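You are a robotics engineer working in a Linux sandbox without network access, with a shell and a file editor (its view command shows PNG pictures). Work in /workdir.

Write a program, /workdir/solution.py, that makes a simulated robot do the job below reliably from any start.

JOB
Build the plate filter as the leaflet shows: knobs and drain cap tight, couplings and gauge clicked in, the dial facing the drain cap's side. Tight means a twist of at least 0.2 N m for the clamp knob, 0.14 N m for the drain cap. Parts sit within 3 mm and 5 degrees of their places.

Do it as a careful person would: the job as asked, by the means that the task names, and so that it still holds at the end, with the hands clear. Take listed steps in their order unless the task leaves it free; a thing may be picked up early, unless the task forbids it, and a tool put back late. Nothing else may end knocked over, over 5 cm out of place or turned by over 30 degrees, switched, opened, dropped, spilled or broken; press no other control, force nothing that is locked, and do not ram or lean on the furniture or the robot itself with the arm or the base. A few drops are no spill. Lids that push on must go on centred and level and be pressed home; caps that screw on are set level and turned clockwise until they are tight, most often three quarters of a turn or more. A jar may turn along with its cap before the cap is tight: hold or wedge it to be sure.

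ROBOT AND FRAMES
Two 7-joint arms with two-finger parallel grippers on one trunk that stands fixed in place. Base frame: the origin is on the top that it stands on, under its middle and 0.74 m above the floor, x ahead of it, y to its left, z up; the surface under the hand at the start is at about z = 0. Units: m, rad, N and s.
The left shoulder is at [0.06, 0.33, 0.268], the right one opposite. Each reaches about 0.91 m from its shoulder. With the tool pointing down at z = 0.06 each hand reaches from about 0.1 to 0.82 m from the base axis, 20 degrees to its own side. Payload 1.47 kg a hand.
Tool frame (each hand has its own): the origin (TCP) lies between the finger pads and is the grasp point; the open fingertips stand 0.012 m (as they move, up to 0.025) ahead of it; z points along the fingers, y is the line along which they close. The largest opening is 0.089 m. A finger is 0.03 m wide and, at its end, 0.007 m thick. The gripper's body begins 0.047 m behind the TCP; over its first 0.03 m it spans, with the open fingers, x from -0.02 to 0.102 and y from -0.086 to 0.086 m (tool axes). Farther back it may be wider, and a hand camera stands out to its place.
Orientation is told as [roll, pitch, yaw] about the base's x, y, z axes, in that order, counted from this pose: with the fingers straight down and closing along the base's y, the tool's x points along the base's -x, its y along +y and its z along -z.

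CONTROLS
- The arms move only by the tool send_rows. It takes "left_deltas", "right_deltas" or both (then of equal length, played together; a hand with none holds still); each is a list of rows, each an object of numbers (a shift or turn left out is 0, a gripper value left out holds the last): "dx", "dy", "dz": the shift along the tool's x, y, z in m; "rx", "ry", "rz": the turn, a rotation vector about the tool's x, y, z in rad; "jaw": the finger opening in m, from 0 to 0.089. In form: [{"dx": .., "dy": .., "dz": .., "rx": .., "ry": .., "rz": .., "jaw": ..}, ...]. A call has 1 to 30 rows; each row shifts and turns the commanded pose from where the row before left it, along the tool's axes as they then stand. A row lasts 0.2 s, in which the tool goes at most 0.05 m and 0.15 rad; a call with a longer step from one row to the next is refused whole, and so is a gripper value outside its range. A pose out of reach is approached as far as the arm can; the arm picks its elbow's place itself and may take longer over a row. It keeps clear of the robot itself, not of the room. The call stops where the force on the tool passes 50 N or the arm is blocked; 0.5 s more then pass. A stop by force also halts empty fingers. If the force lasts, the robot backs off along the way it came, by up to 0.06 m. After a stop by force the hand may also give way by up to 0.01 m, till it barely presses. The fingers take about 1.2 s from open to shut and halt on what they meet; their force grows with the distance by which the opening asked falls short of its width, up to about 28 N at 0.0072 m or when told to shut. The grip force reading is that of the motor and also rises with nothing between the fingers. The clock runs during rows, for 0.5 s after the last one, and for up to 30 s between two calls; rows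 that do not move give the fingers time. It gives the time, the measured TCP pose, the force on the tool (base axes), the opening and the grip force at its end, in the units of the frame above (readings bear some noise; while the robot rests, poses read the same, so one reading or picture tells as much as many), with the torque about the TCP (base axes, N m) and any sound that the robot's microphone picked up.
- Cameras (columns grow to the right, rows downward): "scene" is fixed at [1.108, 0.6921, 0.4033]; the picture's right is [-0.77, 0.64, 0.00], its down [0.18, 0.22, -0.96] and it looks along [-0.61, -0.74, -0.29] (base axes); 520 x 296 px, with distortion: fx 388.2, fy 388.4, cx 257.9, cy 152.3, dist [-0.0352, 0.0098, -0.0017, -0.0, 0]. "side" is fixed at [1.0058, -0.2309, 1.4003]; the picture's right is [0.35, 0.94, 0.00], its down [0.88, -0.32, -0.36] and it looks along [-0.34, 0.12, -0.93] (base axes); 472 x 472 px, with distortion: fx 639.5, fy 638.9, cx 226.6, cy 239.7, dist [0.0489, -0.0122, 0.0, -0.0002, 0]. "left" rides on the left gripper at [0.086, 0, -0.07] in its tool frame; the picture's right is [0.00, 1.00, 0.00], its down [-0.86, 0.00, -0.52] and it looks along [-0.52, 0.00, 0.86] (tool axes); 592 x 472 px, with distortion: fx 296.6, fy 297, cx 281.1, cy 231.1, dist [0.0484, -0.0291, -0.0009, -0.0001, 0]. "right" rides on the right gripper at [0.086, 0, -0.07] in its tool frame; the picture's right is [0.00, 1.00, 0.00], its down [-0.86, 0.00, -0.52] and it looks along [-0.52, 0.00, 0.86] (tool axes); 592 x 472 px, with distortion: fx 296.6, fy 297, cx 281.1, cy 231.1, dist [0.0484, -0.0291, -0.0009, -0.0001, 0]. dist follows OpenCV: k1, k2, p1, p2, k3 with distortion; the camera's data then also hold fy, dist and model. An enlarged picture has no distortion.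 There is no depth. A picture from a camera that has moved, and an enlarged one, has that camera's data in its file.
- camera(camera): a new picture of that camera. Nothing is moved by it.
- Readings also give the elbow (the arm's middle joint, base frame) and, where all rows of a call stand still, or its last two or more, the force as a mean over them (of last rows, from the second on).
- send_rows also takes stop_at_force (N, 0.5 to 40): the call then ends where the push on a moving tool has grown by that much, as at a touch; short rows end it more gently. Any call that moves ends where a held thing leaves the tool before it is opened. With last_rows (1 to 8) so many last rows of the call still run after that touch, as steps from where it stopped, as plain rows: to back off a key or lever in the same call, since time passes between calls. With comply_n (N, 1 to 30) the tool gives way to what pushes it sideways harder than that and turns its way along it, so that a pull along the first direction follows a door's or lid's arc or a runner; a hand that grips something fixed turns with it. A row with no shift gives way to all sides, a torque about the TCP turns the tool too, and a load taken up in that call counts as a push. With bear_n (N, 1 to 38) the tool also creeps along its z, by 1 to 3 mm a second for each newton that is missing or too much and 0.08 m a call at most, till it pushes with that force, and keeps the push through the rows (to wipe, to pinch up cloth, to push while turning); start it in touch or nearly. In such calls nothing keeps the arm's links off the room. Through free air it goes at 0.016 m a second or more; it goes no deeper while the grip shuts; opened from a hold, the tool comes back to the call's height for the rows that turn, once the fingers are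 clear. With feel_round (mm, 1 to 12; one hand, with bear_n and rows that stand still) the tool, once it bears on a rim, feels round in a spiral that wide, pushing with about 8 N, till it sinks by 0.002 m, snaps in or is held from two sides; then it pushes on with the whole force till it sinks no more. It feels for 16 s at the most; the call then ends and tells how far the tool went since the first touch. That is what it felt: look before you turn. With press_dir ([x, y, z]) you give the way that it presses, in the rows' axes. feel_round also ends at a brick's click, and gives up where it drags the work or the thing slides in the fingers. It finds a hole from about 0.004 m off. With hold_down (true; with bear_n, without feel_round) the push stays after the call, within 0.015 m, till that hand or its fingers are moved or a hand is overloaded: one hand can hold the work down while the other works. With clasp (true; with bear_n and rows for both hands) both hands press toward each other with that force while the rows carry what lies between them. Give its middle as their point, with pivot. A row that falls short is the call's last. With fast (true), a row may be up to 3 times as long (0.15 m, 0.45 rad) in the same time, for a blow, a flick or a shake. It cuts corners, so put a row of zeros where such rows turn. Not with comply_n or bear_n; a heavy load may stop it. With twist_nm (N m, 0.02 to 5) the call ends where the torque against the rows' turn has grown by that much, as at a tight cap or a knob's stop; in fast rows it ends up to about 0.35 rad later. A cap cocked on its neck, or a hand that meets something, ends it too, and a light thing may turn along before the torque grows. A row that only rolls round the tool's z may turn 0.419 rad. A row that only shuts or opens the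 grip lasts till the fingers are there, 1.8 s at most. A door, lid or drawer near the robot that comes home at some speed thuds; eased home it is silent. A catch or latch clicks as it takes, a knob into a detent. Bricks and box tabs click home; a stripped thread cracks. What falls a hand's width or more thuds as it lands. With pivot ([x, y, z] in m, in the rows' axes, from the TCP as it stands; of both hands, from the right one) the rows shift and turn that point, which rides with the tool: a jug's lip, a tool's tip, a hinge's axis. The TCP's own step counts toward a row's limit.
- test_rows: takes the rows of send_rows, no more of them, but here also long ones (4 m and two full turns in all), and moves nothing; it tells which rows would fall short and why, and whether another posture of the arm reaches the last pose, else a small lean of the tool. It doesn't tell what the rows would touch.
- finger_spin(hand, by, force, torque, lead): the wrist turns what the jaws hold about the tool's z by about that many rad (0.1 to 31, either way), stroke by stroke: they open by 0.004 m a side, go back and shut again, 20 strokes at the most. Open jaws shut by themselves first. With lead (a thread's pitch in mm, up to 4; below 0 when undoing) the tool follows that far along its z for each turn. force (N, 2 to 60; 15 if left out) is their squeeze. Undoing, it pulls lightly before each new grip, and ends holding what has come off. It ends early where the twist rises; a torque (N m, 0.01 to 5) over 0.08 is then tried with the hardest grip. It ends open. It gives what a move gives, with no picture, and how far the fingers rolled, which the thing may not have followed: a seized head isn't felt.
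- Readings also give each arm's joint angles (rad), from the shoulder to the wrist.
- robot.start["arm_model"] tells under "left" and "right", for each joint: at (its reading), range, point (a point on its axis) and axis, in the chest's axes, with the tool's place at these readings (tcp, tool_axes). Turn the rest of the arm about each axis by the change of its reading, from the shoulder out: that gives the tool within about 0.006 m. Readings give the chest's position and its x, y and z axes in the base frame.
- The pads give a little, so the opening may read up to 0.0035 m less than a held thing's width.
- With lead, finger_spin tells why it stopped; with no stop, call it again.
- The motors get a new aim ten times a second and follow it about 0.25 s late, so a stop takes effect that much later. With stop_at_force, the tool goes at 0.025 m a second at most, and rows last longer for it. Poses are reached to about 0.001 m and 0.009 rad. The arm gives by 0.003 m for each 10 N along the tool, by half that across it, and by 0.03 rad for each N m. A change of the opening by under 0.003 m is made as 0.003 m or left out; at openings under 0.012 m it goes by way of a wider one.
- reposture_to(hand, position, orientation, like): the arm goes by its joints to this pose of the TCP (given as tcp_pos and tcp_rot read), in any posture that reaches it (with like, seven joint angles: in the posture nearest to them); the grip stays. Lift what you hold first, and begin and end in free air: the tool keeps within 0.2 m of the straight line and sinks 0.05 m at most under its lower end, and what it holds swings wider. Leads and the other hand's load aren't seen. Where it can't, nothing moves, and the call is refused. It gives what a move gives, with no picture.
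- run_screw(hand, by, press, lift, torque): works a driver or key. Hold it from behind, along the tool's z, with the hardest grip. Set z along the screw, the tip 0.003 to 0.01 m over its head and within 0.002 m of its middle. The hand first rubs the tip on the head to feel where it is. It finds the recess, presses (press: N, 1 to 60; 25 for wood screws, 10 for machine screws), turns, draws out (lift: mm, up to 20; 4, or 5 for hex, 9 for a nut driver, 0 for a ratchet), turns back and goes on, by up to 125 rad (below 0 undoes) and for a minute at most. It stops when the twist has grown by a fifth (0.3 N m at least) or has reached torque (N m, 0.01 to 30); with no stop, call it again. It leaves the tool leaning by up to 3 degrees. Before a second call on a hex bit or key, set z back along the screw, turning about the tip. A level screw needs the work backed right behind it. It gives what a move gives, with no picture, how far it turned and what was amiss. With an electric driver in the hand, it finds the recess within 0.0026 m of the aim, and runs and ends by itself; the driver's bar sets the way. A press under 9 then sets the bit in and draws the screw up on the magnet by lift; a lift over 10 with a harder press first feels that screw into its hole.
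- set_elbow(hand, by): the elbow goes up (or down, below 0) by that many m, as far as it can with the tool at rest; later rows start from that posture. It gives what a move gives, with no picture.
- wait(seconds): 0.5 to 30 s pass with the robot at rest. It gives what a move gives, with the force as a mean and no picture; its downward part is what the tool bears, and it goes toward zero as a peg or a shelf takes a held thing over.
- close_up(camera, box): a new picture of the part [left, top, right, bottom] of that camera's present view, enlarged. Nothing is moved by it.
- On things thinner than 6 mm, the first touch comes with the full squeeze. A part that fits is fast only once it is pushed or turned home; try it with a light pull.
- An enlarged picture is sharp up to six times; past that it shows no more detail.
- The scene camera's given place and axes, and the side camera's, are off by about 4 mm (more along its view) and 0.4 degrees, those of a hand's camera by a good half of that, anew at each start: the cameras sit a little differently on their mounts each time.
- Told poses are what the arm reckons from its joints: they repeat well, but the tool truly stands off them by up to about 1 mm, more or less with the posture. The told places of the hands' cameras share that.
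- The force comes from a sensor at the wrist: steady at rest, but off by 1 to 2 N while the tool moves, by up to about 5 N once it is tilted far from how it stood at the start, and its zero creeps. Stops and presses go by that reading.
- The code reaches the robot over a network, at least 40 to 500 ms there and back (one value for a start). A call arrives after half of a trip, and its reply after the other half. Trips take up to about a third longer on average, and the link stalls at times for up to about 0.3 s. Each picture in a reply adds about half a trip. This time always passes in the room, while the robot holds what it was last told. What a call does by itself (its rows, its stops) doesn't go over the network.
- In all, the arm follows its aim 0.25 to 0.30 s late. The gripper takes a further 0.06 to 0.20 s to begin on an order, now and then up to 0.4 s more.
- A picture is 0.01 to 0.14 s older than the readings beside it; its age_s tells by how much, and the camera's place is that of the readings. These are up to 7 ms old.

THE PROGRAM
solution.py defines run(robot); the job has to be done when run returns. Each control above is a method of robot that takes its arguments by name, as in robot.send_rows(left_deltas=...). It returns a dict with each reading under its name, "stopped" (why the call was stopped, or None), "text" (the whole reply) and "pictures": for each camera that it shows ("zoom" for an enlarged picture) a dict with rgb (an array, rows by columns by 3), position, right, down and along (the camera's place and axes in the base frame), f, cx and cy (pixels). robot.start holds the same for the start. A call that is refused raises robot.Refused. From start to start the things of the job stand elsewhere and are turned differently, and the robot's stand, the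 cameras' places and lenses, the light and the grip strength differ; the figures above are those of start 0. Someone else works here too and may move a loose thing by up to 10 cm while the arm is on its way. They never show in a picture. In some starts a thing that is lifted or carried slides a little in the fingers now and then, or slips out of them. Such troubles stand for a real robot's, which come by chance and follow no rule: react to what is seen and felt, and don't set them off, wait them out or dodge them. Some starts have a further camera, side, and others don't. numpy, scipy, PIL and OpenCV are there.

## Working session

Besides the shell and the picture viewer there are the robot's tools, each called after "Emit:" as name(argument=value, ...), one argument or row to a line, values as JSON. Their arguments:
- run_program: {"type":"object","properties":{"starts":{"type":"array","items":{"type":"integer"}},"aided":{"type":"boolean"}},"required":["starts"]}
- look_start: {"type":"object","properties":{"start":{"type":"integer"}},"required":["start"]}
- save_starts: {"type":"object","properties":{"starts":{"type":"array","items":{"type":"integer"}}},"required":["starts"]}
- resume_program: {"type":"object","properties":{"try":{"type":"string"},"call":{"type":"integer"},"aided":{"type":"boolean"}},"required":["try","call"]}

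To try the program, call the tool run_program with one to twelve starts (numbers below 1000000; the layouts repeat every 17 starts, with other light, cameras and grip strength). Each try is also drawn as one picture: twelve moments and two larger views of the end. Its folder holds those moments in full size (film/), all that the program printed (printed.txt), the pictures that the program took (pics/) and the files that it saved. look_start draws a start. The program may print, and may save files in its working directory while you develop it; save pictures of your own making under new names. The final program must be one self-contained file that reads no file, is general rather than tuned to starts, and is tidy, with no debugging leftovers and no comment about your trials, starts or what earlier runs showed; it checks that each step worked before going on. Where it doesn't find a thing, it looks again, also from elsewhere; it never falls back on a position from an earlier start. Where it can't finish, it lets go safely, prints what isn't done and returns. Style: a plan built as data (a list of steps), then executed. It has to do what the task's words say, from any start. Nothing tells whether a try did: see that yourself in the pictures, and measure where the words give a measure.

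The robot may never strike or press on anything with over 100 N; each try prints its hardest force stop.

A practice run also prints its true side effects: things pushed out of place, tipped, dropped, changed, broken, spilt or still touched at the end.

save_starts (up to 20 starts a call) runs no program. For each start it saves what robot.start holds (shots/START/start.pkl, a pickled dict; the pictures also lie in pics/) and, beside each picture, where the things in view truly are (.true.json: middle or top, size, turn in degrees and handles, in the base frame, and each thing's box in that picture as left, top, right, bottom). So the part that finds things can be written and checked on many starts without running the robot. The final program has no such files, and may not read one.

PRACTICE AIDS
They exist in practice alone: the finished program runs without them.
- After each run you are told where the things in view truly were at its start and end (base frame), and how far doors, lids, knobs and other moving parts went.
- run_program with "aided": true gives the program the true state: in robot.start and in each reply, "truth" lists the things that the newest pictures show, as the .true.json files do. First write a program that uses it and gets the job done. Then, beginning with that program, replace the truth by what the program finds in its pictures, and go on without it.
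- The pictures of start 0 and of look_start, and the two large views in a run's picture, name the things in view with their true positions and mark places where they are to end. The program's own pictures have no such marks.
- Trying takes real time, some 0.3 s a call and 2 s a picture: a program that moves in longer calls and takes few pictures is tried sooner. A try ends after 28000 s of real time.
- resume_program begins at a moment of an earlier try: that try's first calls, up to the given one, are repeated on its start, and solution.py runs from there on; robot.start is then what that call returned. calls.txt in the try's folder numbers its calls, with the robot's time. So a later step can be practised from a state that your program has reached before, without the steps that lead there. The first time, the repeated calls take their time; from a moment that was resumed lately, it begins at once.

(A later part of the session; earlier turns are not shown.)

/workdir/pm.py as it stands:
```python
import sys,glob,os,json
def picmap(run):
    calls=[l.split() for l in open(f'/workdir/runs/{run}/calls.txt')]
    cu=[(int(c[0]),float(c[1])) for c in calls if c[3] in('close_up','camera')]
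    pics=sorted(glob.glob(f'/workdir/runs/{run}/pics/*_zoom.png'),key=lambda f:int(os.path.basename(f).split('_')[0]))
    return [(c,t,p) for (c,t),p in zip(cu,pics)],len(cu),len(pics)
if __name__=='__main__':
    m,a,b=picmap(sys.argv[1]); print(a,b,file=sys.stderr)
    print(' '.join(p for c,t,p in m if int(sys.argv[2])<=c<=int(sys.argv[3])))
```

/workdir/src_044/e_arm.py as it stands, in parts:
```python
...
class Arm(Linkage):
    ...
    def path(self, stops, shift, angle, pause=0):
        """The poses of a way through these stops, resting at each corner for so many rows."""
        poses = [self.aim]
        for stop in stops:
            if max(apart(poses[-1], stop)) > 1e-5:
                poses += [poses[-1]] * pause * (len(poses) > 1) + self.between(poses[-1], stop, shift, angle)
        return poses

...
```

View /workdir/runs/044_start1021/film.png

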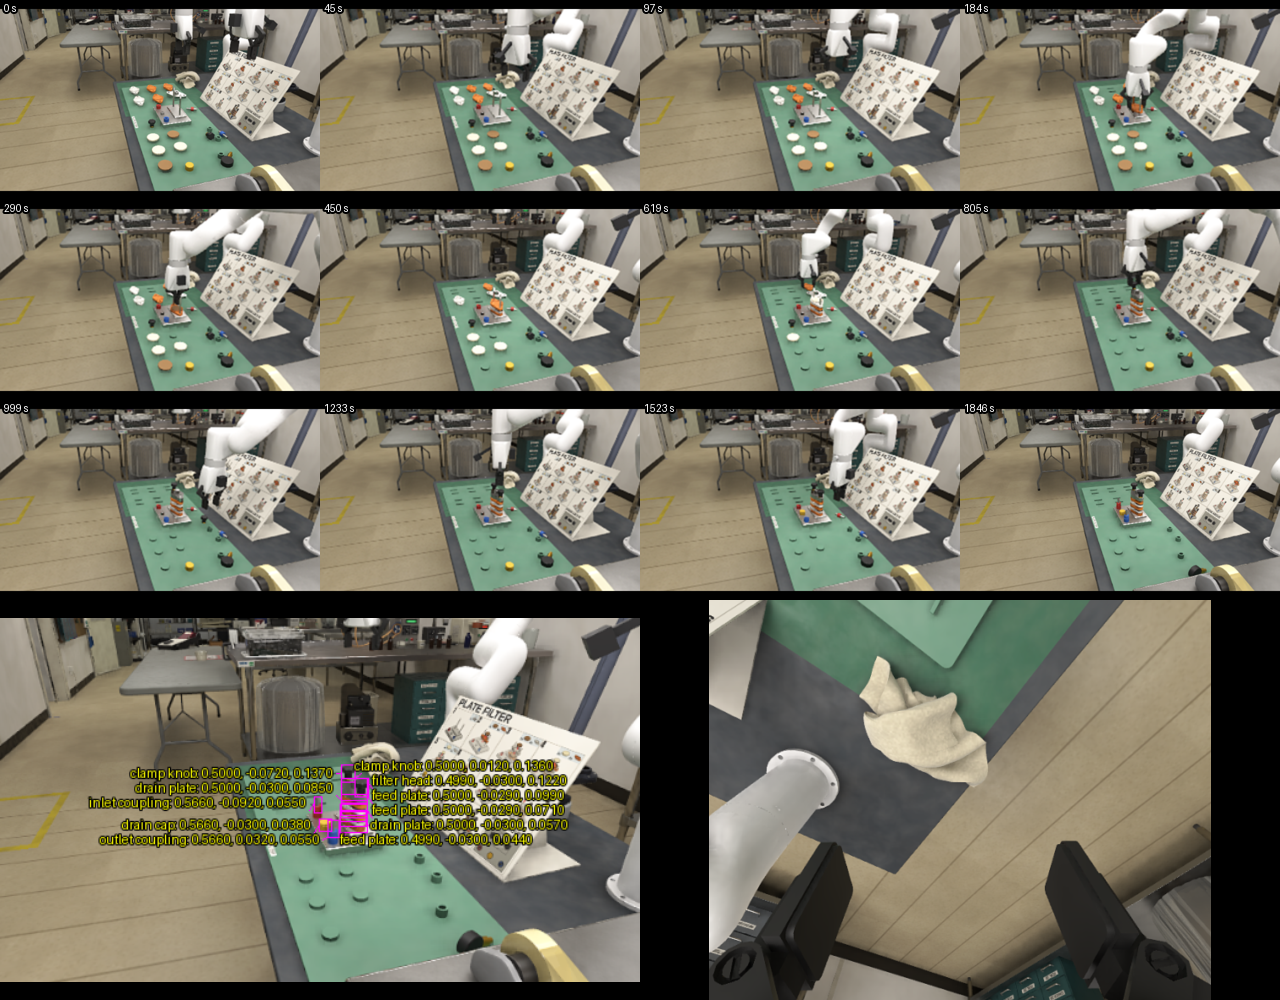

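View /workdir/runs/044_start1023/film.png

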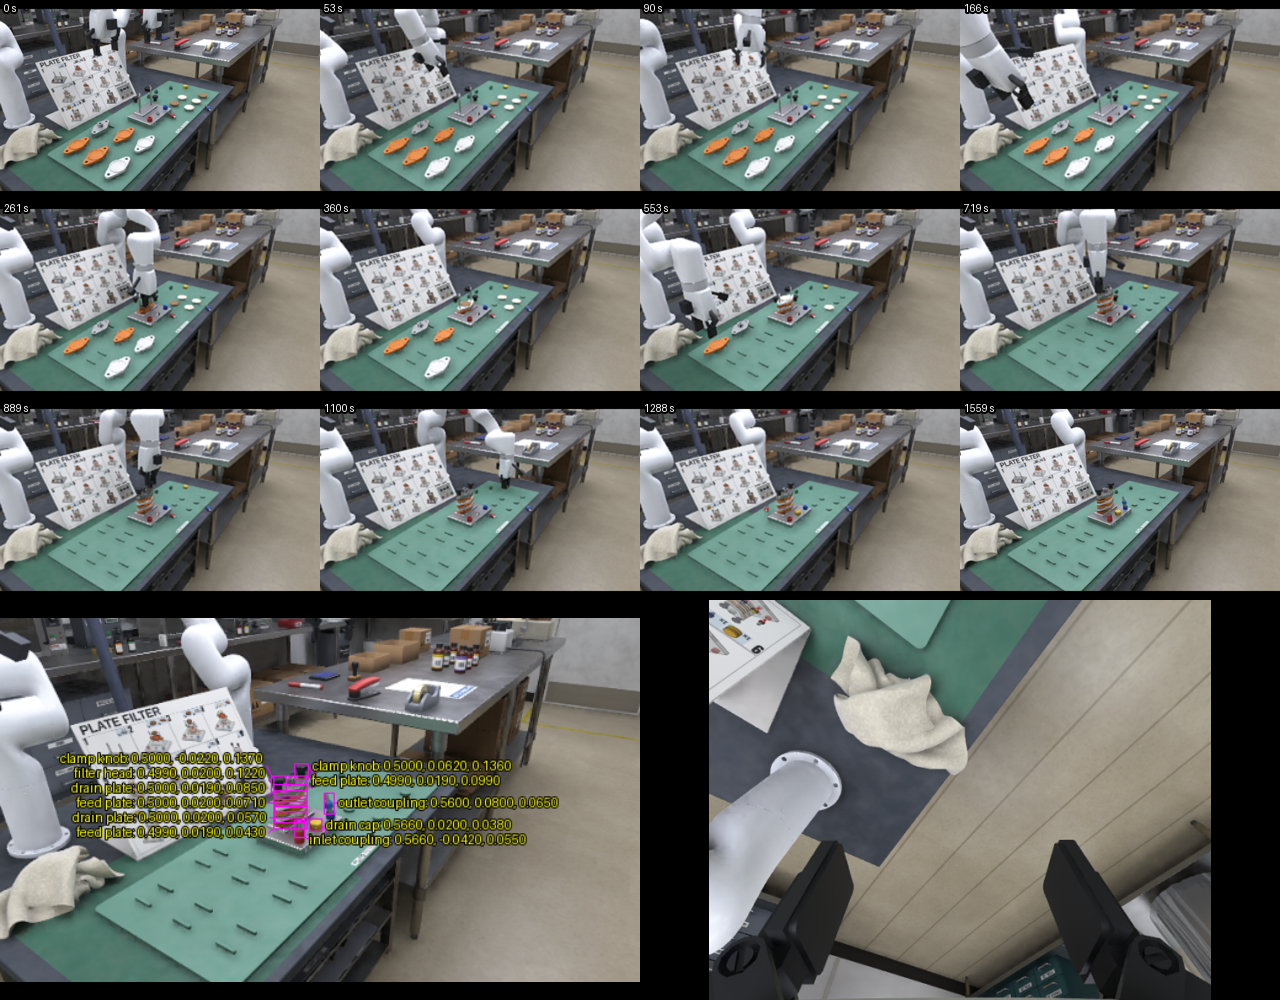

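```bash
cd /workdir; sed -n 1085,1300p runs/044_start1021/calls.txt | awk '{printf "%s:%s:%s ", $1,$2,$4} END{print ""}' | fold -w 220; sed -n 1100,1102p runs/044_start1021/calls.txt; cat mont.py; cat src/b_shapes.py
```

```text
1085:1595.1:wait 1086:1595.3:close_up 1087:1597.1:send_rows 1088:1598.0:send_rows 1089:1598.9:send_rows 1090:1599.8:send_rows 1091:1601.7:send_rows 1092:1603.0:send_rows 1093:1604.6:send_rows 1094:1605.6:send_rows 1095:1
606.5:send_rows 1096:1607.4:send_rows 1097:1608.3:send_rows 1098:1609.2:send_rows 1099:1610.1:send_rows 1100:1611.2:send_rows 1101:1612.3:send_rows 1102:1613.6:send_rows 1103:1618.3:test_rows 1104:1619.6:send_rows 1105:1
621.4:reposture_to 1106:1622.7:send_rows 1107:1626.6:send_rows 1108:1626.8:test_rows 1109:1629.7:send_rows 1110:1630.9:wait 1111:1631.0:close_up 1112:1631.3:test_rows 1113:1634.6:send_rows 1114:1635.8:wait 1115:1635.9:cl
ose_up 1116:1637.1:test_rows 1117:1639.0:send_rows 1118:1640.2:wait 1119:1641.8:send_rows 1120:1643.0:reposture_to 1121:1644.5:send_rows 1122:1646.0:send_rows 1123:1648.6:send_rows 1124:1650.4:send_rows 1125:1651.7:send_
rows 1126:1652.0:test_rows 1127:1655.9:send_rows 1128:1659.2:send_rows 1129:1660.4:wait 1130:1660.5:close_up 1131:1660.9:close_up 1132:1661.9:send_rows 1133:1663.0:wait 1134:1663.2:close_up 1135:1664.2:send_rows 1136:166
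5.3:wait 1137:1665.5:close_up 1138:1666.5:send_rows 1139:1667.6:wait 1140:1667.8:close_up 1141:1669.8:send_rows 1142:1682.3:send_rows 1143:1683.6:send_rows 1144:1684.9:send_rows 1145:1685.1:test_rows 1146:1687.0:send_row
s 1147:1687.9:send_rows 1148:1689.1:wait 1149:1689.2:close_up 1150:1689.6:test_rows 1151:1692.1:send_rows 1152:1693.2:wait 1153:1693.4:close_up 1154:1694.4:send_rows 1155:1695.8:send_rows 1156:1697.9:send_rows 1157:1699.
2:send_rows 1158:1700.6:send_rows 1159:1701.5:send_rows 1160:1702.4:send_rows 1161:1703.3:send_rows 1162:1704.2:send_rows 1163:1705.1:send_rows 1164:1706.0:send_rows 1165:1707.3:send_rows 1166:1708.2:send_rows 1167:1709.
5:send_rows 1168:1710.8:send_rows 1169:1712.0:send_rows 1170:1712.1:test_rows 1171:1714.7:send_rows 1172:1715.8:wait 1173:1716.0:close_up 1174:1716.2:test_rows 1175:1718.7:send_rows 1176:1719.9:wait 1177:1720.1:close_up 
1178:1723.0:send_rows 1179:1723.9:send_rows 1180:1726.4:send_rows 1181:1728.2:send_rows 1182:1729.6:send_rows 1183:1729.9:test_rows 1184:1731.4:send_rows 1185:1733.0:send_rows 1186:1734.3:send_rows 1187:1734.5:test_rows 
1188:1735.7:reposture_to 1189:1738.8:send_rows 1190:1739.0:test_rows 1191:1742.7:send_rows 1192:1743.9:wait 1193:1744.0:close_up 1194:1744.3:test_rows 1195:1747.6:send_rows 1196:1748.8:wait 1197:1749.0:close_up 1198:1750
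.1:test_rows 1199:1753.0:send_rows 1200:1753.2:test_rows 1201:1755.1:send_rows 1202:1756.3:wait 1203:1756.4:close_up 1204:1756.7:close_up 1205:1756.9:test_rows 1206:1759.4:send_rows 1207:1760.6:wait 1208:1760.8:close_up 
1209:1761.0:close_up 1210:1761.3:test_rows 1211:1764.6:send_rows 1212:1766.1:send_rows 1213:1767.3:wait 1214:1767.4:close_up 1215:1767.7:close_up 1216:1768.8:test_rows 1217:1772.2:send_rows 1218:1773.5:send_rows 1219:177
4.6:wait 1220:1774.8:close_up 1221:1775.0:close_up 1222:1775.3:test_rows 1223:1777.4:send_rows 1224:1778.6:wait 1225:1778.7:close_up 1226:1778.9:close_up 1227:1779.2:test_rows 1228:1780.5:send_rows 1229:1781.7:wait 1230:
1781.8:close_up 1231:1782.1:close_up 1232:1782.3:test_rows 1233:1784.9:send_rows 1234:1785.1:test_rows 1235:1788.8:send_rows 1236:1790.0:wait 1237:1790.1:close_up 1238:1790.4:close_up 1239:1790.7:test_rows 1240:1792.8:se
nd_rows 1241:1793.9:wait 1242:1794.1:close_up 1243:1794.3:close_up 1244:1794.6:test_rows 1245:1795.9:send_rows 1246:1797.0:wait 1247:1797.2:close_up 1248:1797.5:close_up 1249:1797.7:test_rows 1250:1799.0:send_rows 1251:1
800.2:wait 1252:1800.3:close_up 1253:1800.6:close_up 1254:1801.4:test_rows 1255:1804.7:send_rows 1256:1804.9:test_rows 1257:1807.8:send_rows 1258:1808.9:wait 1259:1809.1:close_up 1260:1809.3:close_up 1261:1809.6:test_row
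s 1262:1811.0:send_rows 1263:1812.2:wait 1264:1812.3:close_up 1265:1812.5:close_up 1266:1812.8:test_rows 1267:1814.1:send_rows 1268:1815.3:wait 1269:1815.4:close_up 1270:1815.6:close_up 1271:1815.9:test_rows 1272:1817.8:
send_rows 1273:1818.8:reposture_to 1274:1819.9:send_rows 1275:1822.4:send_rows 1276:1822.6:test_rows 1277:1826.1:send_rows 1278:1827.3:wait 1279:1827.4:close_up 1280:1827.7:close_up 1281:1828.0:test_rows 1282:1830.1:send
_rows 1283:1831.2:wait 1284:1831.4:close_up 1285:1831.6:close_up 1286:1831.9:test_rows 1287:1833.3:send_rows 1288:1834.5:wait 1289:1834.7:close_up 1290:1834.9:close_up 1291:1835.2:test_rows 1292:1836.5:send_rows 1293:183
7.6:wait 1294:1837.8:close_up 1295:1838.1:close_up 1296:1839.7:send_rows 1297:1841.0:send_rows 1298:1842.2:wait 1299:1842.3:test_rows 1300:1845.7:send_rows 
1100 1611.2 s send_rows
1101 1612.3 s send_rows
1102 1613.6 s send_rows
import sys,glob
from PIL import Image
def mont(files,out,cols=3,scale=1.0):
    ims=[Image.open(f).convert('RGB') for f in files]
    w=int(max(i.size[0] for i in ims)*scale);h=int(max(i.size[1] for i in ims)*scale)
    W=Image.new('RGB',(w*cols,h*((len(ims)+cols-1)//cols)))
    for k,i in enumerate(ims):
        if scale!=1: i=i.resize((int(i.size[0]*scale),int(i.size[1]*scale)),Image.LANCZOS)
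        W.paste(i,((k%cols)*w,(k//cols)*h))
    W.save(out)
if __name__=='__main__':
    mont(sys.argv[4:],sys.argv[1],int(sys.argv[2]),float(sys.argv[3]))


# ---------------------------------------------------------------- shapes of the kit

def circle(radius, centre=(0, 0), lobes=0, depth=0.0):
    a = np.linspace(0, 2 * np.pi, int(np.clip(radius * 3.3, 20, 72)), endpoint=False)
    r = radius + depth * np.cos(lobes * a)
    return np.column_stack([r * np.cos(a), r * np.sin(a)]) + centre


def lozenge(waist, end, span, count=96):
    """Outline round a middle circle and two end circles that lie on the y axis."""
    points = np.vstack([circle(waist), circle(end, (0, span)), circle(end, (0, -span))])
    hull = points[cv2.convexHull(points.astype(np.float32), returnPoints=False)[:, 0]]
    hull = np.vstack([hull, hull[:1]])
    run = np.concatenate([[0], np.cumsum(np.linalg.norm(np.diff(hull, axis=0), axis=1))])
    at = np.linspace(0, run[-1], count, endpoint=False)
    return np.column_stack([np.interp(at, run, hull[:, k]) for k in (0, 1)])


def rectangle(x0, x1, y0, y1, per_side=14):
    corners = np.array([(x0, y0), (x1, y0), (x1, y1), (x0, y1), (x0, y0)], float)
    return np.vstack([np.linspace(a, b, per_side, endpoint=False) for a, b in itertools.pairwise(corners)])


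class Shape:
    """A thing as solids and visible edges. It is described in mm, z up as built, and kept in m."""

    def __init__(self, middle, rough=0.0):
        self.middle, self.rough = Z * middle * MM, rough * MM      # rough: how far the true edges stray from these
        self.cones, self.prisms, self.bores = [], [], []
        self.points, self.tangents, self.skin = np.empty((0, 3)), np.empty((0, 3)), np.empty((0, 3))

    def edge(self, outline, height, place=np.eye(4)):
        points = apply(place, np.column_stack([outline, np.full(len(outline), height)]) * MM)
        self.points = np.vstack([self.points, points])
        self.tangents = np.vstack([self.tangents, unit(np.roll(points, -1, 0) - np.roll(points, 1, 0))])
        return self

    def cone(self, r0, h0, r1, h1, place=np.eye(4), outlined=True):
        self.cones.append((place, r0 * MM, h0 * MM, r1 * MM, h1 * MM, outlined))
        for t in np.linspace(0, 1, 2 + int((h1 - h0) / 5)):
            ring = circle(r0 + t * (r1 - r0))[::2]
            ring = np.column_stack([ring, np.full(len(ring), h0 + t * (h1 - h0))])
            self.skin = np.vstack([self.skin, apply(place, ring * MM)])
        return self

    def bore(self, radius, height, centre=(0, 0)):
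        """A hole's edge at the bottom of its chamfer."""
        self.bores.append((np.array(centre) * MM, radius * MM, height * MM))
        return self.edge(circle(radius, centre), height)

    def prism(self, outline, h0, h1):
        side = np.roll(outline, -1, 0) - outline
        normals = unit(np.column_stack([side[:, 1], -side[:, 0]]))
        normals *= np.sign(np.sum(normals * (outline - outline.mean(0)), axis=1))[:, None]
        normals = np.unique(normals[::3].round(5), axis=0)
        self.prisms.append((normals, np.max(outline @ normals.T, axis=0) * MM, h0 * MM, h1 * MM))
        for h in (h0, h1):
            self.skin = np.vstack([self.skin, np.column_stack([outline, np.full(len(outline), h)]) * MM])
        return self

    @cached_property
    def reach(self):
        """The radius of a ball round the middle that holds it all."""
        return np.linalg.norm(self.skin - self.middle, axis=1).max()

    @cached_property
    def top(self):
        return self.skin[:, 2].max()

    def distance(self, points):
        """Signed distance from the solids, short rather than long near their corners."""
        d = np.full(points.shape[:-1], np.inf)
        for place, r0, h0, r1, h1, _ in self.cones:
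            q = (points - place[:3, 3]) @ place[:3, :3]
            h = q[..., 2]
            side = np.hypot(q[..., 0], q[..., 1]) - (r0 + (r1 - r0) * np.clip((h - h0) / (h1 - h0), 0, 1))
            d = np.minimum(d, np.maximum(side, np.maximum(h0 - h, h - h1)))
        level, h = points.reshape(-1, 3)[:, :2].T, points[..., 2]
        for normals, offsets, h0, h1 in self.prisms:
            side = (normals @ level - offsets[:, None]).max(axis=0).reshape(h.shape)
            d = np.minimum(d, np.maximum(side, np.maximum(h0 - h, h - h1)))
        return d

    def hides(self, points, eye, skip=0.5 * MM):
        steps = np.concatenate([skip * 1.7 ** np.arange(5), np.arange(7, 75, 4) * MM])
        rays = points[:, None] + unit(eye - points)[:, None] * steps[None, :, None]
        inside = self.distance(rays) < -0.12 * MM
        for centre, radius, height in self.bores:
            rise = rays[..., 2] - height
            inside &= (rise < 0) | (np.linalg.norm(rays[..., :2] - centre, axis=-1) > radius + rise)
        return np.any(inside, axis=1)

    def edges_from(self, eye):
        """All edge points with their tangents: the fixed edges, and the outlines of the round parts."""
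        points, tangents = [self.points], [self.tangents]
        for place, r0, h0, r1, h1, outlined in self.cones:
            e = (eye - place[:3, 3]) @ place[:3, :3]
            slope = (r1 - r0) / (h1 - h0)
            cosine = (r0 + slope * (e[2] - h0)) / max(np.hypot(e[0], e[1]), 1e-9)
            if not outlined or abs(cosine) > 0.9:
                continue
            count = int(np.clip((h1 - h0) / (1.6 * MM), 2, 20))
            t = (np.arange(count)[:, None] + 0.5) / count
            for sign in (-1, 1):
                out = heading(np.arctan2(e[1], e[0]) + sign * np.arccos(cosine))
                a, b = apply(place, [out * r0 + Z * h0, out * r1 + Z * h1])
                points.append(a + t * (b - a))
                tangents.append(np.tile(unit(b - a), (count, 1)))
        return np.vstack(points), np.vstack(tangents)


def at(x, y):
    return frame(p=(x * MM, y * MM, 0))


ROD_SPAN, ROD_TOP, PEDESTAL_TOP = 42, 125, 29.7
PORT_X, PORT_SPAN, PORT_TOP, NIPPLE_TOP, BASE_TOP = 66, 62, 36.5, 32.5, 21
LAYER, PLATE_FLOOR, HEAD_THICKNESS, HEAD_TOP, PLUG = 14, 8, 14, 30, 14.2
MAT = (-130, 200, -420, 420)
MAT_THICKNESS = 8
SIDEWAYS = frame(turn(Y * np.pi / 2), Z * 54 * MM)


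def base_shape():
    """The base, from the mat's top midway between the rods; x points to the drain's side."""
    s = Shape(20)
    for outline, foot, top in ((rectangle(-37.6, 85.4, -83.5, 83.5), 0, BASE_TOP),
                               (rectangle(-27.8, 27.8, -55.8, 55.8), BASE_TOP, PEDESTAL_TOP)):
        s.prism(outline, foot, top - 0.8).edge(outline, top - 0.7)
    for side in (-1, 1):
        port, rod = at(PORT_X, side * PORT_SPAN), at(0, side * ROD_SPAN)
        s.cone(10.9, BASE_TOP, 10.9, PORT_TOP, port).edge(circle(10.9), PORT_TOP, port).edge(circle(10.9), BASE_TOP, port)
        s.bore(5.4, PORT_TOP - 1.5, (PORT_X, side * PORT_SPAN))
        s.cone(3.8, PEDESTAL_TOP, 3.8, ROD_TOP - 1.2, rod).edge(circle(3), ROD_TOP, rod)
    nipple = at(PORT_X, 0)
    s.cone(8, BASE_TOP, 8, NIPPLE_TOP - 1, nipple)
    return s.edge(circle(6.75), NIPPLE_TOP, nipple).edge(circle(4), NIPPLE_TOP, nipple)


def mat_shape():
    """The mat with its cups, pad pedestals and plate rails, in the base's frame."""
    s = Shape(0).prism(rectangle(*MAT, per_side=150), -MAT_THICKNESS, 0)
    for x, y in ((-90, 150), (-90, 220), (-50, 310)):
        s.cone(10, 0, 10, 16, at(x, y))
    for x, y in ((65, 150), (65, 230), (145, 150), (145, 230), (145, 310)):
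        s.cone(16, 0, 16, 8, at(x, y))
    for x, y, side in itertools.product((-65, 35, 135), (-335, -190), (-24, 24)):
        s.prism(rectangle(x - 26, x + 26, y + side - 2.5, y + side + 2.5, per_side=9), 0, 7)
    return s


def room_shape():
    """What the hands keep out of: the bench top, the higher bench at the left, the clutter at the back right."""
    s = Shape(0).prism(rectangle(-700, 245, -900, 700, per_side=3), -60, -MAT_THICKNESS)
    s.prism(rectangle(-700, 500, 505, 1200, per_side=60), -60, 175)
    s.prism(rectangle(-700, 500, 560, 1200, per_side=60), 175, 250)
    return s.prism(rectangle(-400, -145, -600, -290, per_side=24), -10, 70)


def leaflet_shape():
    """The leaflet's board, upright on the middle of its lower edge, facing x."""
    s = Shape(150)
    for h in range(0, 297, 27):
        s.prism(rectangle(-12, 0, -210, 210, per_side=24), h, h + 27)
    s.prisms = [s.prisms[0][:2] + (0, 297 * MM)]
    return s


def flange(thickness, middle):
    outline = lozenge(27.9, 11.9, ROD_SPAN)
    s = Shape(middle).prism(outline, 0, thickness).edge(outline, thickness - 0.3).edge(outline, 0.3)
    for side in (-1, 1):
        s.edge(circle(4.7, (0, side * ROD_SPAN)), thickness)
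    return s


def plate_shape():
    s = flange(PLATE_FLOOR, 5).cone(27.5, PLATE_FLOOR, 27.5, 10.5, outlined=False)
    return s.edge(circle(27.8), 10.8).edge(circle(25.2), 11)


def head_shape():
    s = flange(HEAD_THICKNESS, 10).cone(11, HEAD_THICKNESS, 11, HEAD_TOP)
    return s.edge(circle(11), HEAD_TOP).edge(circle(6.8), HEAD_TOP).bore(5.4, HEAD_TOP - 1.5)


def pad_shape():
    return Shape(3).cone(22.9, 0.7, 22.9, 5.3).edge(circle(22.9), 5.3).edge(circle(22.9), 0.7)


def knob_shape():
    s = Shape(20).cone(8.4, 0, 8.4, 19.5).cone(12.5, 19.5, 12.5, 29.5, outlined=False)
    s.edge(circle(8.4), 0).edge(circle(8.4), 3.5).edge(circle(12.4, lobes=6, depth=1.18), 30)
    for height in (19.5, 28.5):
        star = circle(13.9, lobes=6, depth=1.18)
        s.edge(star, height)
        s.skin = np.vstack([s.skin, s.points[-len(star):]])
    return s


def cap_shape():
    s = Shape(8.5, rough=0.5).cone(13.15, 0, 13.15, 15.6).cone(13.1, 15.6, 12, 16.9, outlined=False)
    for height in (0, 11, 15.6):
        s.edge(circle(13.1), height)
    return s.edge(circle(12.1), 16.9)


def plug(s):
    return s.cone(3.1, 0, 5, 2.9).cone(5, 2.9, 5, PLUG).edge(circle(3.1), 0)


def coupling_shape():
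    s = plug(Shape(21.2, rough=0.3)).cone(9.95, 14.9, 9.95, 27.7).edge(circle(9.8), 14.8).edge(circle(9.8), 27.8)
    for height in (28, 35, 42):
        s.cone(5.1, height, 4.1, height + 7).edge(circle(5.1), height)
    return s.edge(circle(4.1), 49).edge(circle(2.9), 49)


def gauge_shape():
    """The gauge, its dial facing x."""
    s = plug(Shape(45)).cone(7.8, PLUG, 7.8, 35).edge(circle(7.8), PLUG).cone(20, -7.6, 20, 7.6, SIDEWAYS)
    for side in (-1, 1):
        s.edge(circle(20), side * 7.6, SIDEWAYS).edge(circle(18.6), side * 9.1, SIDEWAYS)
    return s


BASE, MAT_SHAPE, ROOM, LEAFLET = base_shape(), mat_shape(), room_shape(), leaflet_shape()
LEAFLET_LEAN, LEAFLET_EDGE = frame(turn(-Y * np.radians(30))), np.array([(0, y, 297) for y in range(-210, 211, 14)]) * MM


@dataclass(eq=False)
class Kind:
    name: str
    family: str
    shape: Shape
    count: int
    colours: tuple        # what it may look like, in the light and in the shade
    cues: tuple           # sets of colours whose patches lead to it
    painted: tuple        # radius, foot and top (mm) of a stretch of the axis that has its colours
    blob: tuple           # least and greatest area (mm^2) of a patch that may be this kind


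PLATE, PAD, COUPLING = plate_shape(), pad_shape(), coupling_shape()
LIGHT, DARK, AMBER = ("white", "steel"), ("grey", "black"), ("orange", "brown")
SHADE, PLAIN = ("shade",), ("plain",)
KINDS = {k.name: k for k in (
    Kind("feed plate", "plate", PLATE, 3, AMBER, (AMBER,), (22, 8, 9), (900, 9000)),
    Kind("drain plate", "plate", PLATE, 2, LIGHT, (LIGHT, PLAIN), (22, 8, 9), (900, 9000)),
    Kind("coarse pad", "pad", PAD, 2, ("brown",), (("brown",),), (20, 5, 6), (500, 5000)),
    Kind("fine pad", "pad", PAD, 3, LIGHT, (("white",), LIGHT, PLAIN), (20, 5, 6), (500, 5000)),
    Kind("head", "head", head_shape(), 1, LIGHT + DARK, (LIGHT, LIGHT + DARK, PLAIN), (24, 13, 14), (900, 9000)),
    Kind("knob", "knob", knob_shape(), 2, DARK + ("steel",), (DARK + ("steel",), SHADE), (11, 20, 30), (40, 1900)),
    Kind("drain cap", "cap", cap_shape(), 1, ("yellow",), (("yellow",),), (11, 5, 16), (200, 1600)),
    Kind("red coupling", "coupling", COUPLING, 1, ("red",), (("red",),), (8.5, 16, 26), (70, 900)),
    Kind("blue coupling", "coupling", COUPLING, 1, ("blue",), (("blue",),), (8.5, 16, 26), (70, 900)),
    Kind("gauge", "gauge", gauge_shape(), 1, ("yellow",), (("yellow",),), (5, 15, 30), (80, 900)),
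)}


@dataclass(eq=False)
class Part:
    kind: Kind
    pose: np.ndarray
    score: float = 0.0

    @property
    def middle(self):
        return apply(self.pose, self.kind.shape.middle)
```

```bash
cd /workdir; python mont.py v/a.png 4 0.6 $(python pm.py 044_start1021 1150 1210) $(python pm.py 044_start1021 1255 1261); python pm.py 044_start1021 1150 1210
```

```text
/workdir/runs/044_start1021/pics/1218_zoom.png /workdir/runs/044_start1021/pics/1238_zoom.png /workdir/runs/044_start1021/pics/1242_zoom.png /workdir/runs/044_start1021/pics/1258_zoom.png /workdir/runs/044_start1021/pics/1262_zoom.png /workdir/runs/044_start1021/pics/1268_zoom.png /workdir/runs/044_start1021/pics/1269_zoom.png /workdir/runs/044_start1021/pics/1273_zoom.png /workdir/runs/044_start1021/pics/1274_zoom.png215 215
215 215
215 215
```

View /workdir/v/a.png

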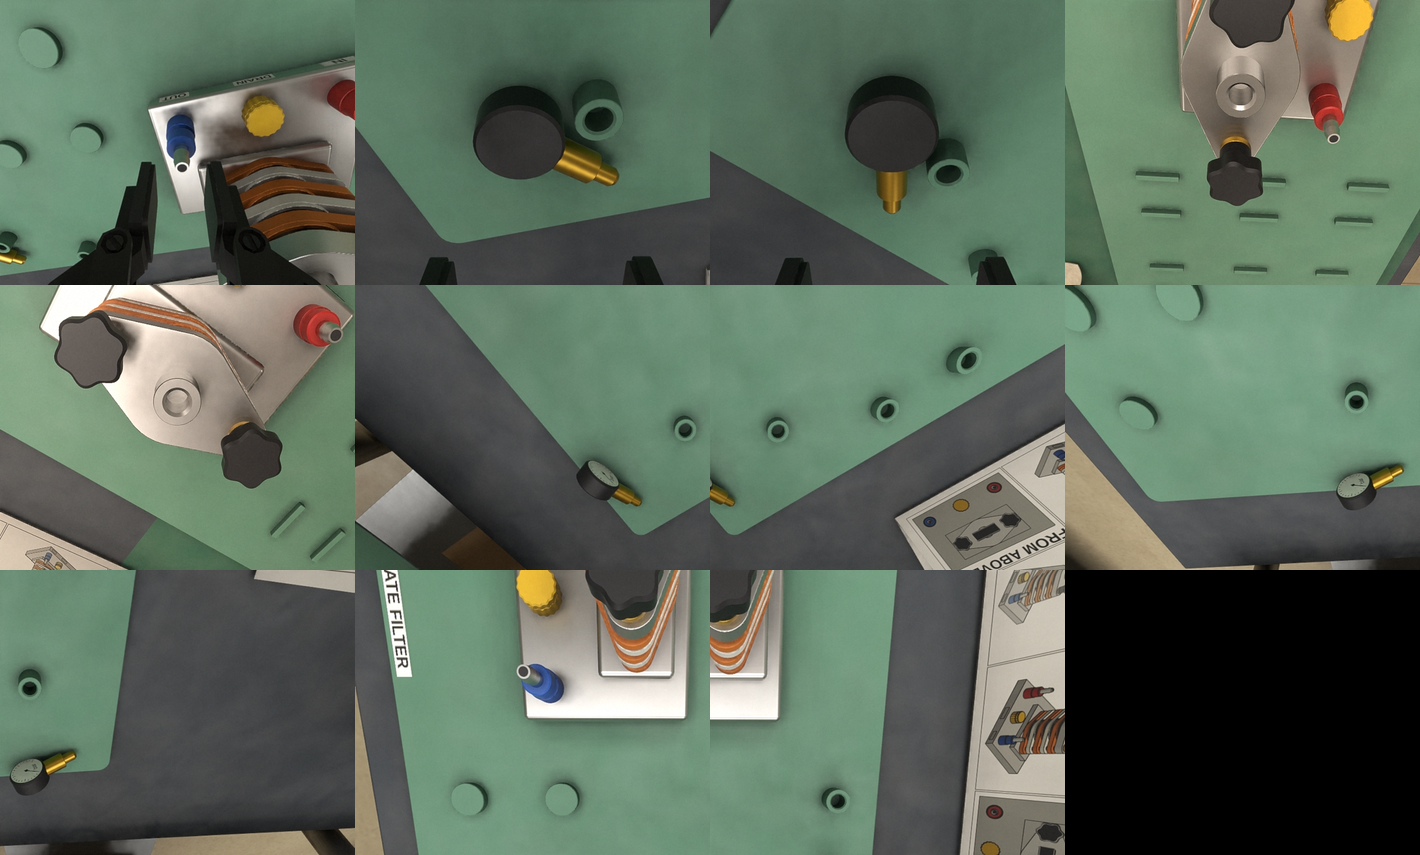

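```bash
cd /workdir; sed -n 930,1060p runs/044_start1023/calls.txt | awk '{printf "%s:%s:%s ", $1,$2,substr($4,1,5)} END{print ""}' | fold -w 220; python - <<'E'
import sys; sys.path.insert(0,'/workdir')
from pm import picmap
m,_,_=picmap('044_start1023'); print([(c,p.split('/')[-1][:4]) for c,t,p in m if 930<c<1070])
E
python mont.py v/a.png 4 0.6 $(python pm.py 044_start1023 960 1045)
```

```text
930:1298.1:close 931:1299.6:test_ 932:1301.4:send_ 933:1303.1:send_ 934:1304.0:send_ 935:1304.8:send_ 936:1307.3:send_ 937:1309.1:send_ 938:1310.4:send_ 939:1310.6:test_ 940:1313.3:send_ 941:1314.9:send_ 942:1316.7:send_
 943:1318.7:send_ 944:1319.8:wait 945:1319.9:close 946:1320.1:close 947:1321.1:send_ 948:1322.2:wait 949:1322.3:close 950:1323.2:send_ 951:1324.3:wait 952:1324.4:close 953:1325.3:send_ 954:1326.4:wait 955:1326.5:close 95
6:1328.5:send_ 957:1345.5:send_ 958:1347.2:send_ 959:1348.4:send_ 960:1349.5:send_ 961:1349.7:test_ 962:1351.5:send_ 963:1353.4:send_ 964:1355.2:send_ 965:1356.3:wait 966:1356.4:close 967:1356.8:test_ 968:1360.5:send_ 96
9:1363.7:send_ 970:1364.8:wait 971:1364.9:close 972:1366.7:send_ 973:1367.6:send_ 974:1369.4:send_ 975:1370.7:send_ 976:1371.9:send_ 977:1372.8:send_ 978:1373.6:send_ 979:1374.5:send_ 980:1375.3:send_ 981:1376.2:send_ 98
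2:1377.1:send_ 983:1378.1:send_ 984:1379.2:send_ 985:1380.5:send_ 986:1381.0:test_ 987:1382.3:send_ 988:1384.0:repos 989:1385.3:send_ 990:1388.7:send_ 991:1388.8:test_ 992:1392.7:send_ 993:1393.8:wait 994:1393.9:close 99
5:1394.1:test_ 996:1396.7:send_ 997:1397.8:wait 998:1399.0:send_ 999:1400.2:wait 1000:1400.2:close 1001:1401.6:test_ 1002:1403.2:send_ 1003:1404.5:repos 1004:1406.7:send_ 1005:1408.6:send_ 1006:1411.1:send_ 1007:1412.9:s
end_ 1008:1414.2:send_ 1009:1414.3:test_ 1010:1417.8:send_ 1011:1420.2:send_ 1012:1421.3:wait 1013:1421.5:close 1014:1421.6:close 1015:1422.7:send_ 1016:1423.8:wait 1017:1423.9:close 1018:1424.9:send_ 1019:1426.0:wait 10
20:1426.1:close 1021:1428.0:send_ 1022:1445.2:send_ 1023:1446.9:send_ 1024:1448.2:send_ 1025:1449.3:wait 1026:1451.2:send_ 1027:1451.3:test_ 1028:1454.4:send_ 1029:1455.5:wait 1030:1457.2:send_ 1031:1458.3:wait 1032:1458
.4:close 1033:1458.7:test_ 1034:1460.6:send_ 1035:1461.6:send_ 1036:1462.7:wait 1037:1462.8:close 1038:1463.0:test_ 1039:1464.9:send_ 1040:1466.0:send_ 1041:1467.1:wait 1042:1467.2:close 1043:1468.8:send_ 1044:1470.1:sen
d_ 1045:1470.3:test_ 1046:1472.2:send_ 1047:1473.2:send_ 1048:1474.3:wait 1049:1474.4:close 1050:1474.6:test_ 1051:1476.5:send_ 1052:1477.5:send_ 1053:1478.6:wait 1054:1478.7:close 1055:1479.7:test_ 1056:1481.1:send_ 105
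7:1482.2:wait 1058:1482.3:close 1059:1482.5:close 1060:1482.7:test_ 
[(945, '1005'), (946, '1006'), (949, '1009'), (952, '1012'), (955, '1015'), (966, '1027'), (971, '1032'), (994, '1055'), (1000, '1061'), (1013, '1074'), (1014, '1075'), (1017, '1078'), (1020, '1081'), (1032, '1094'), (1037, '1099'), (1042, '1104'), (1049, '1111'), (1054, '1116'), (1058, '1120'), (1059, '1121'), (1063, '1125'), (1064, '1126'), (1069, '1131')]200 200
```

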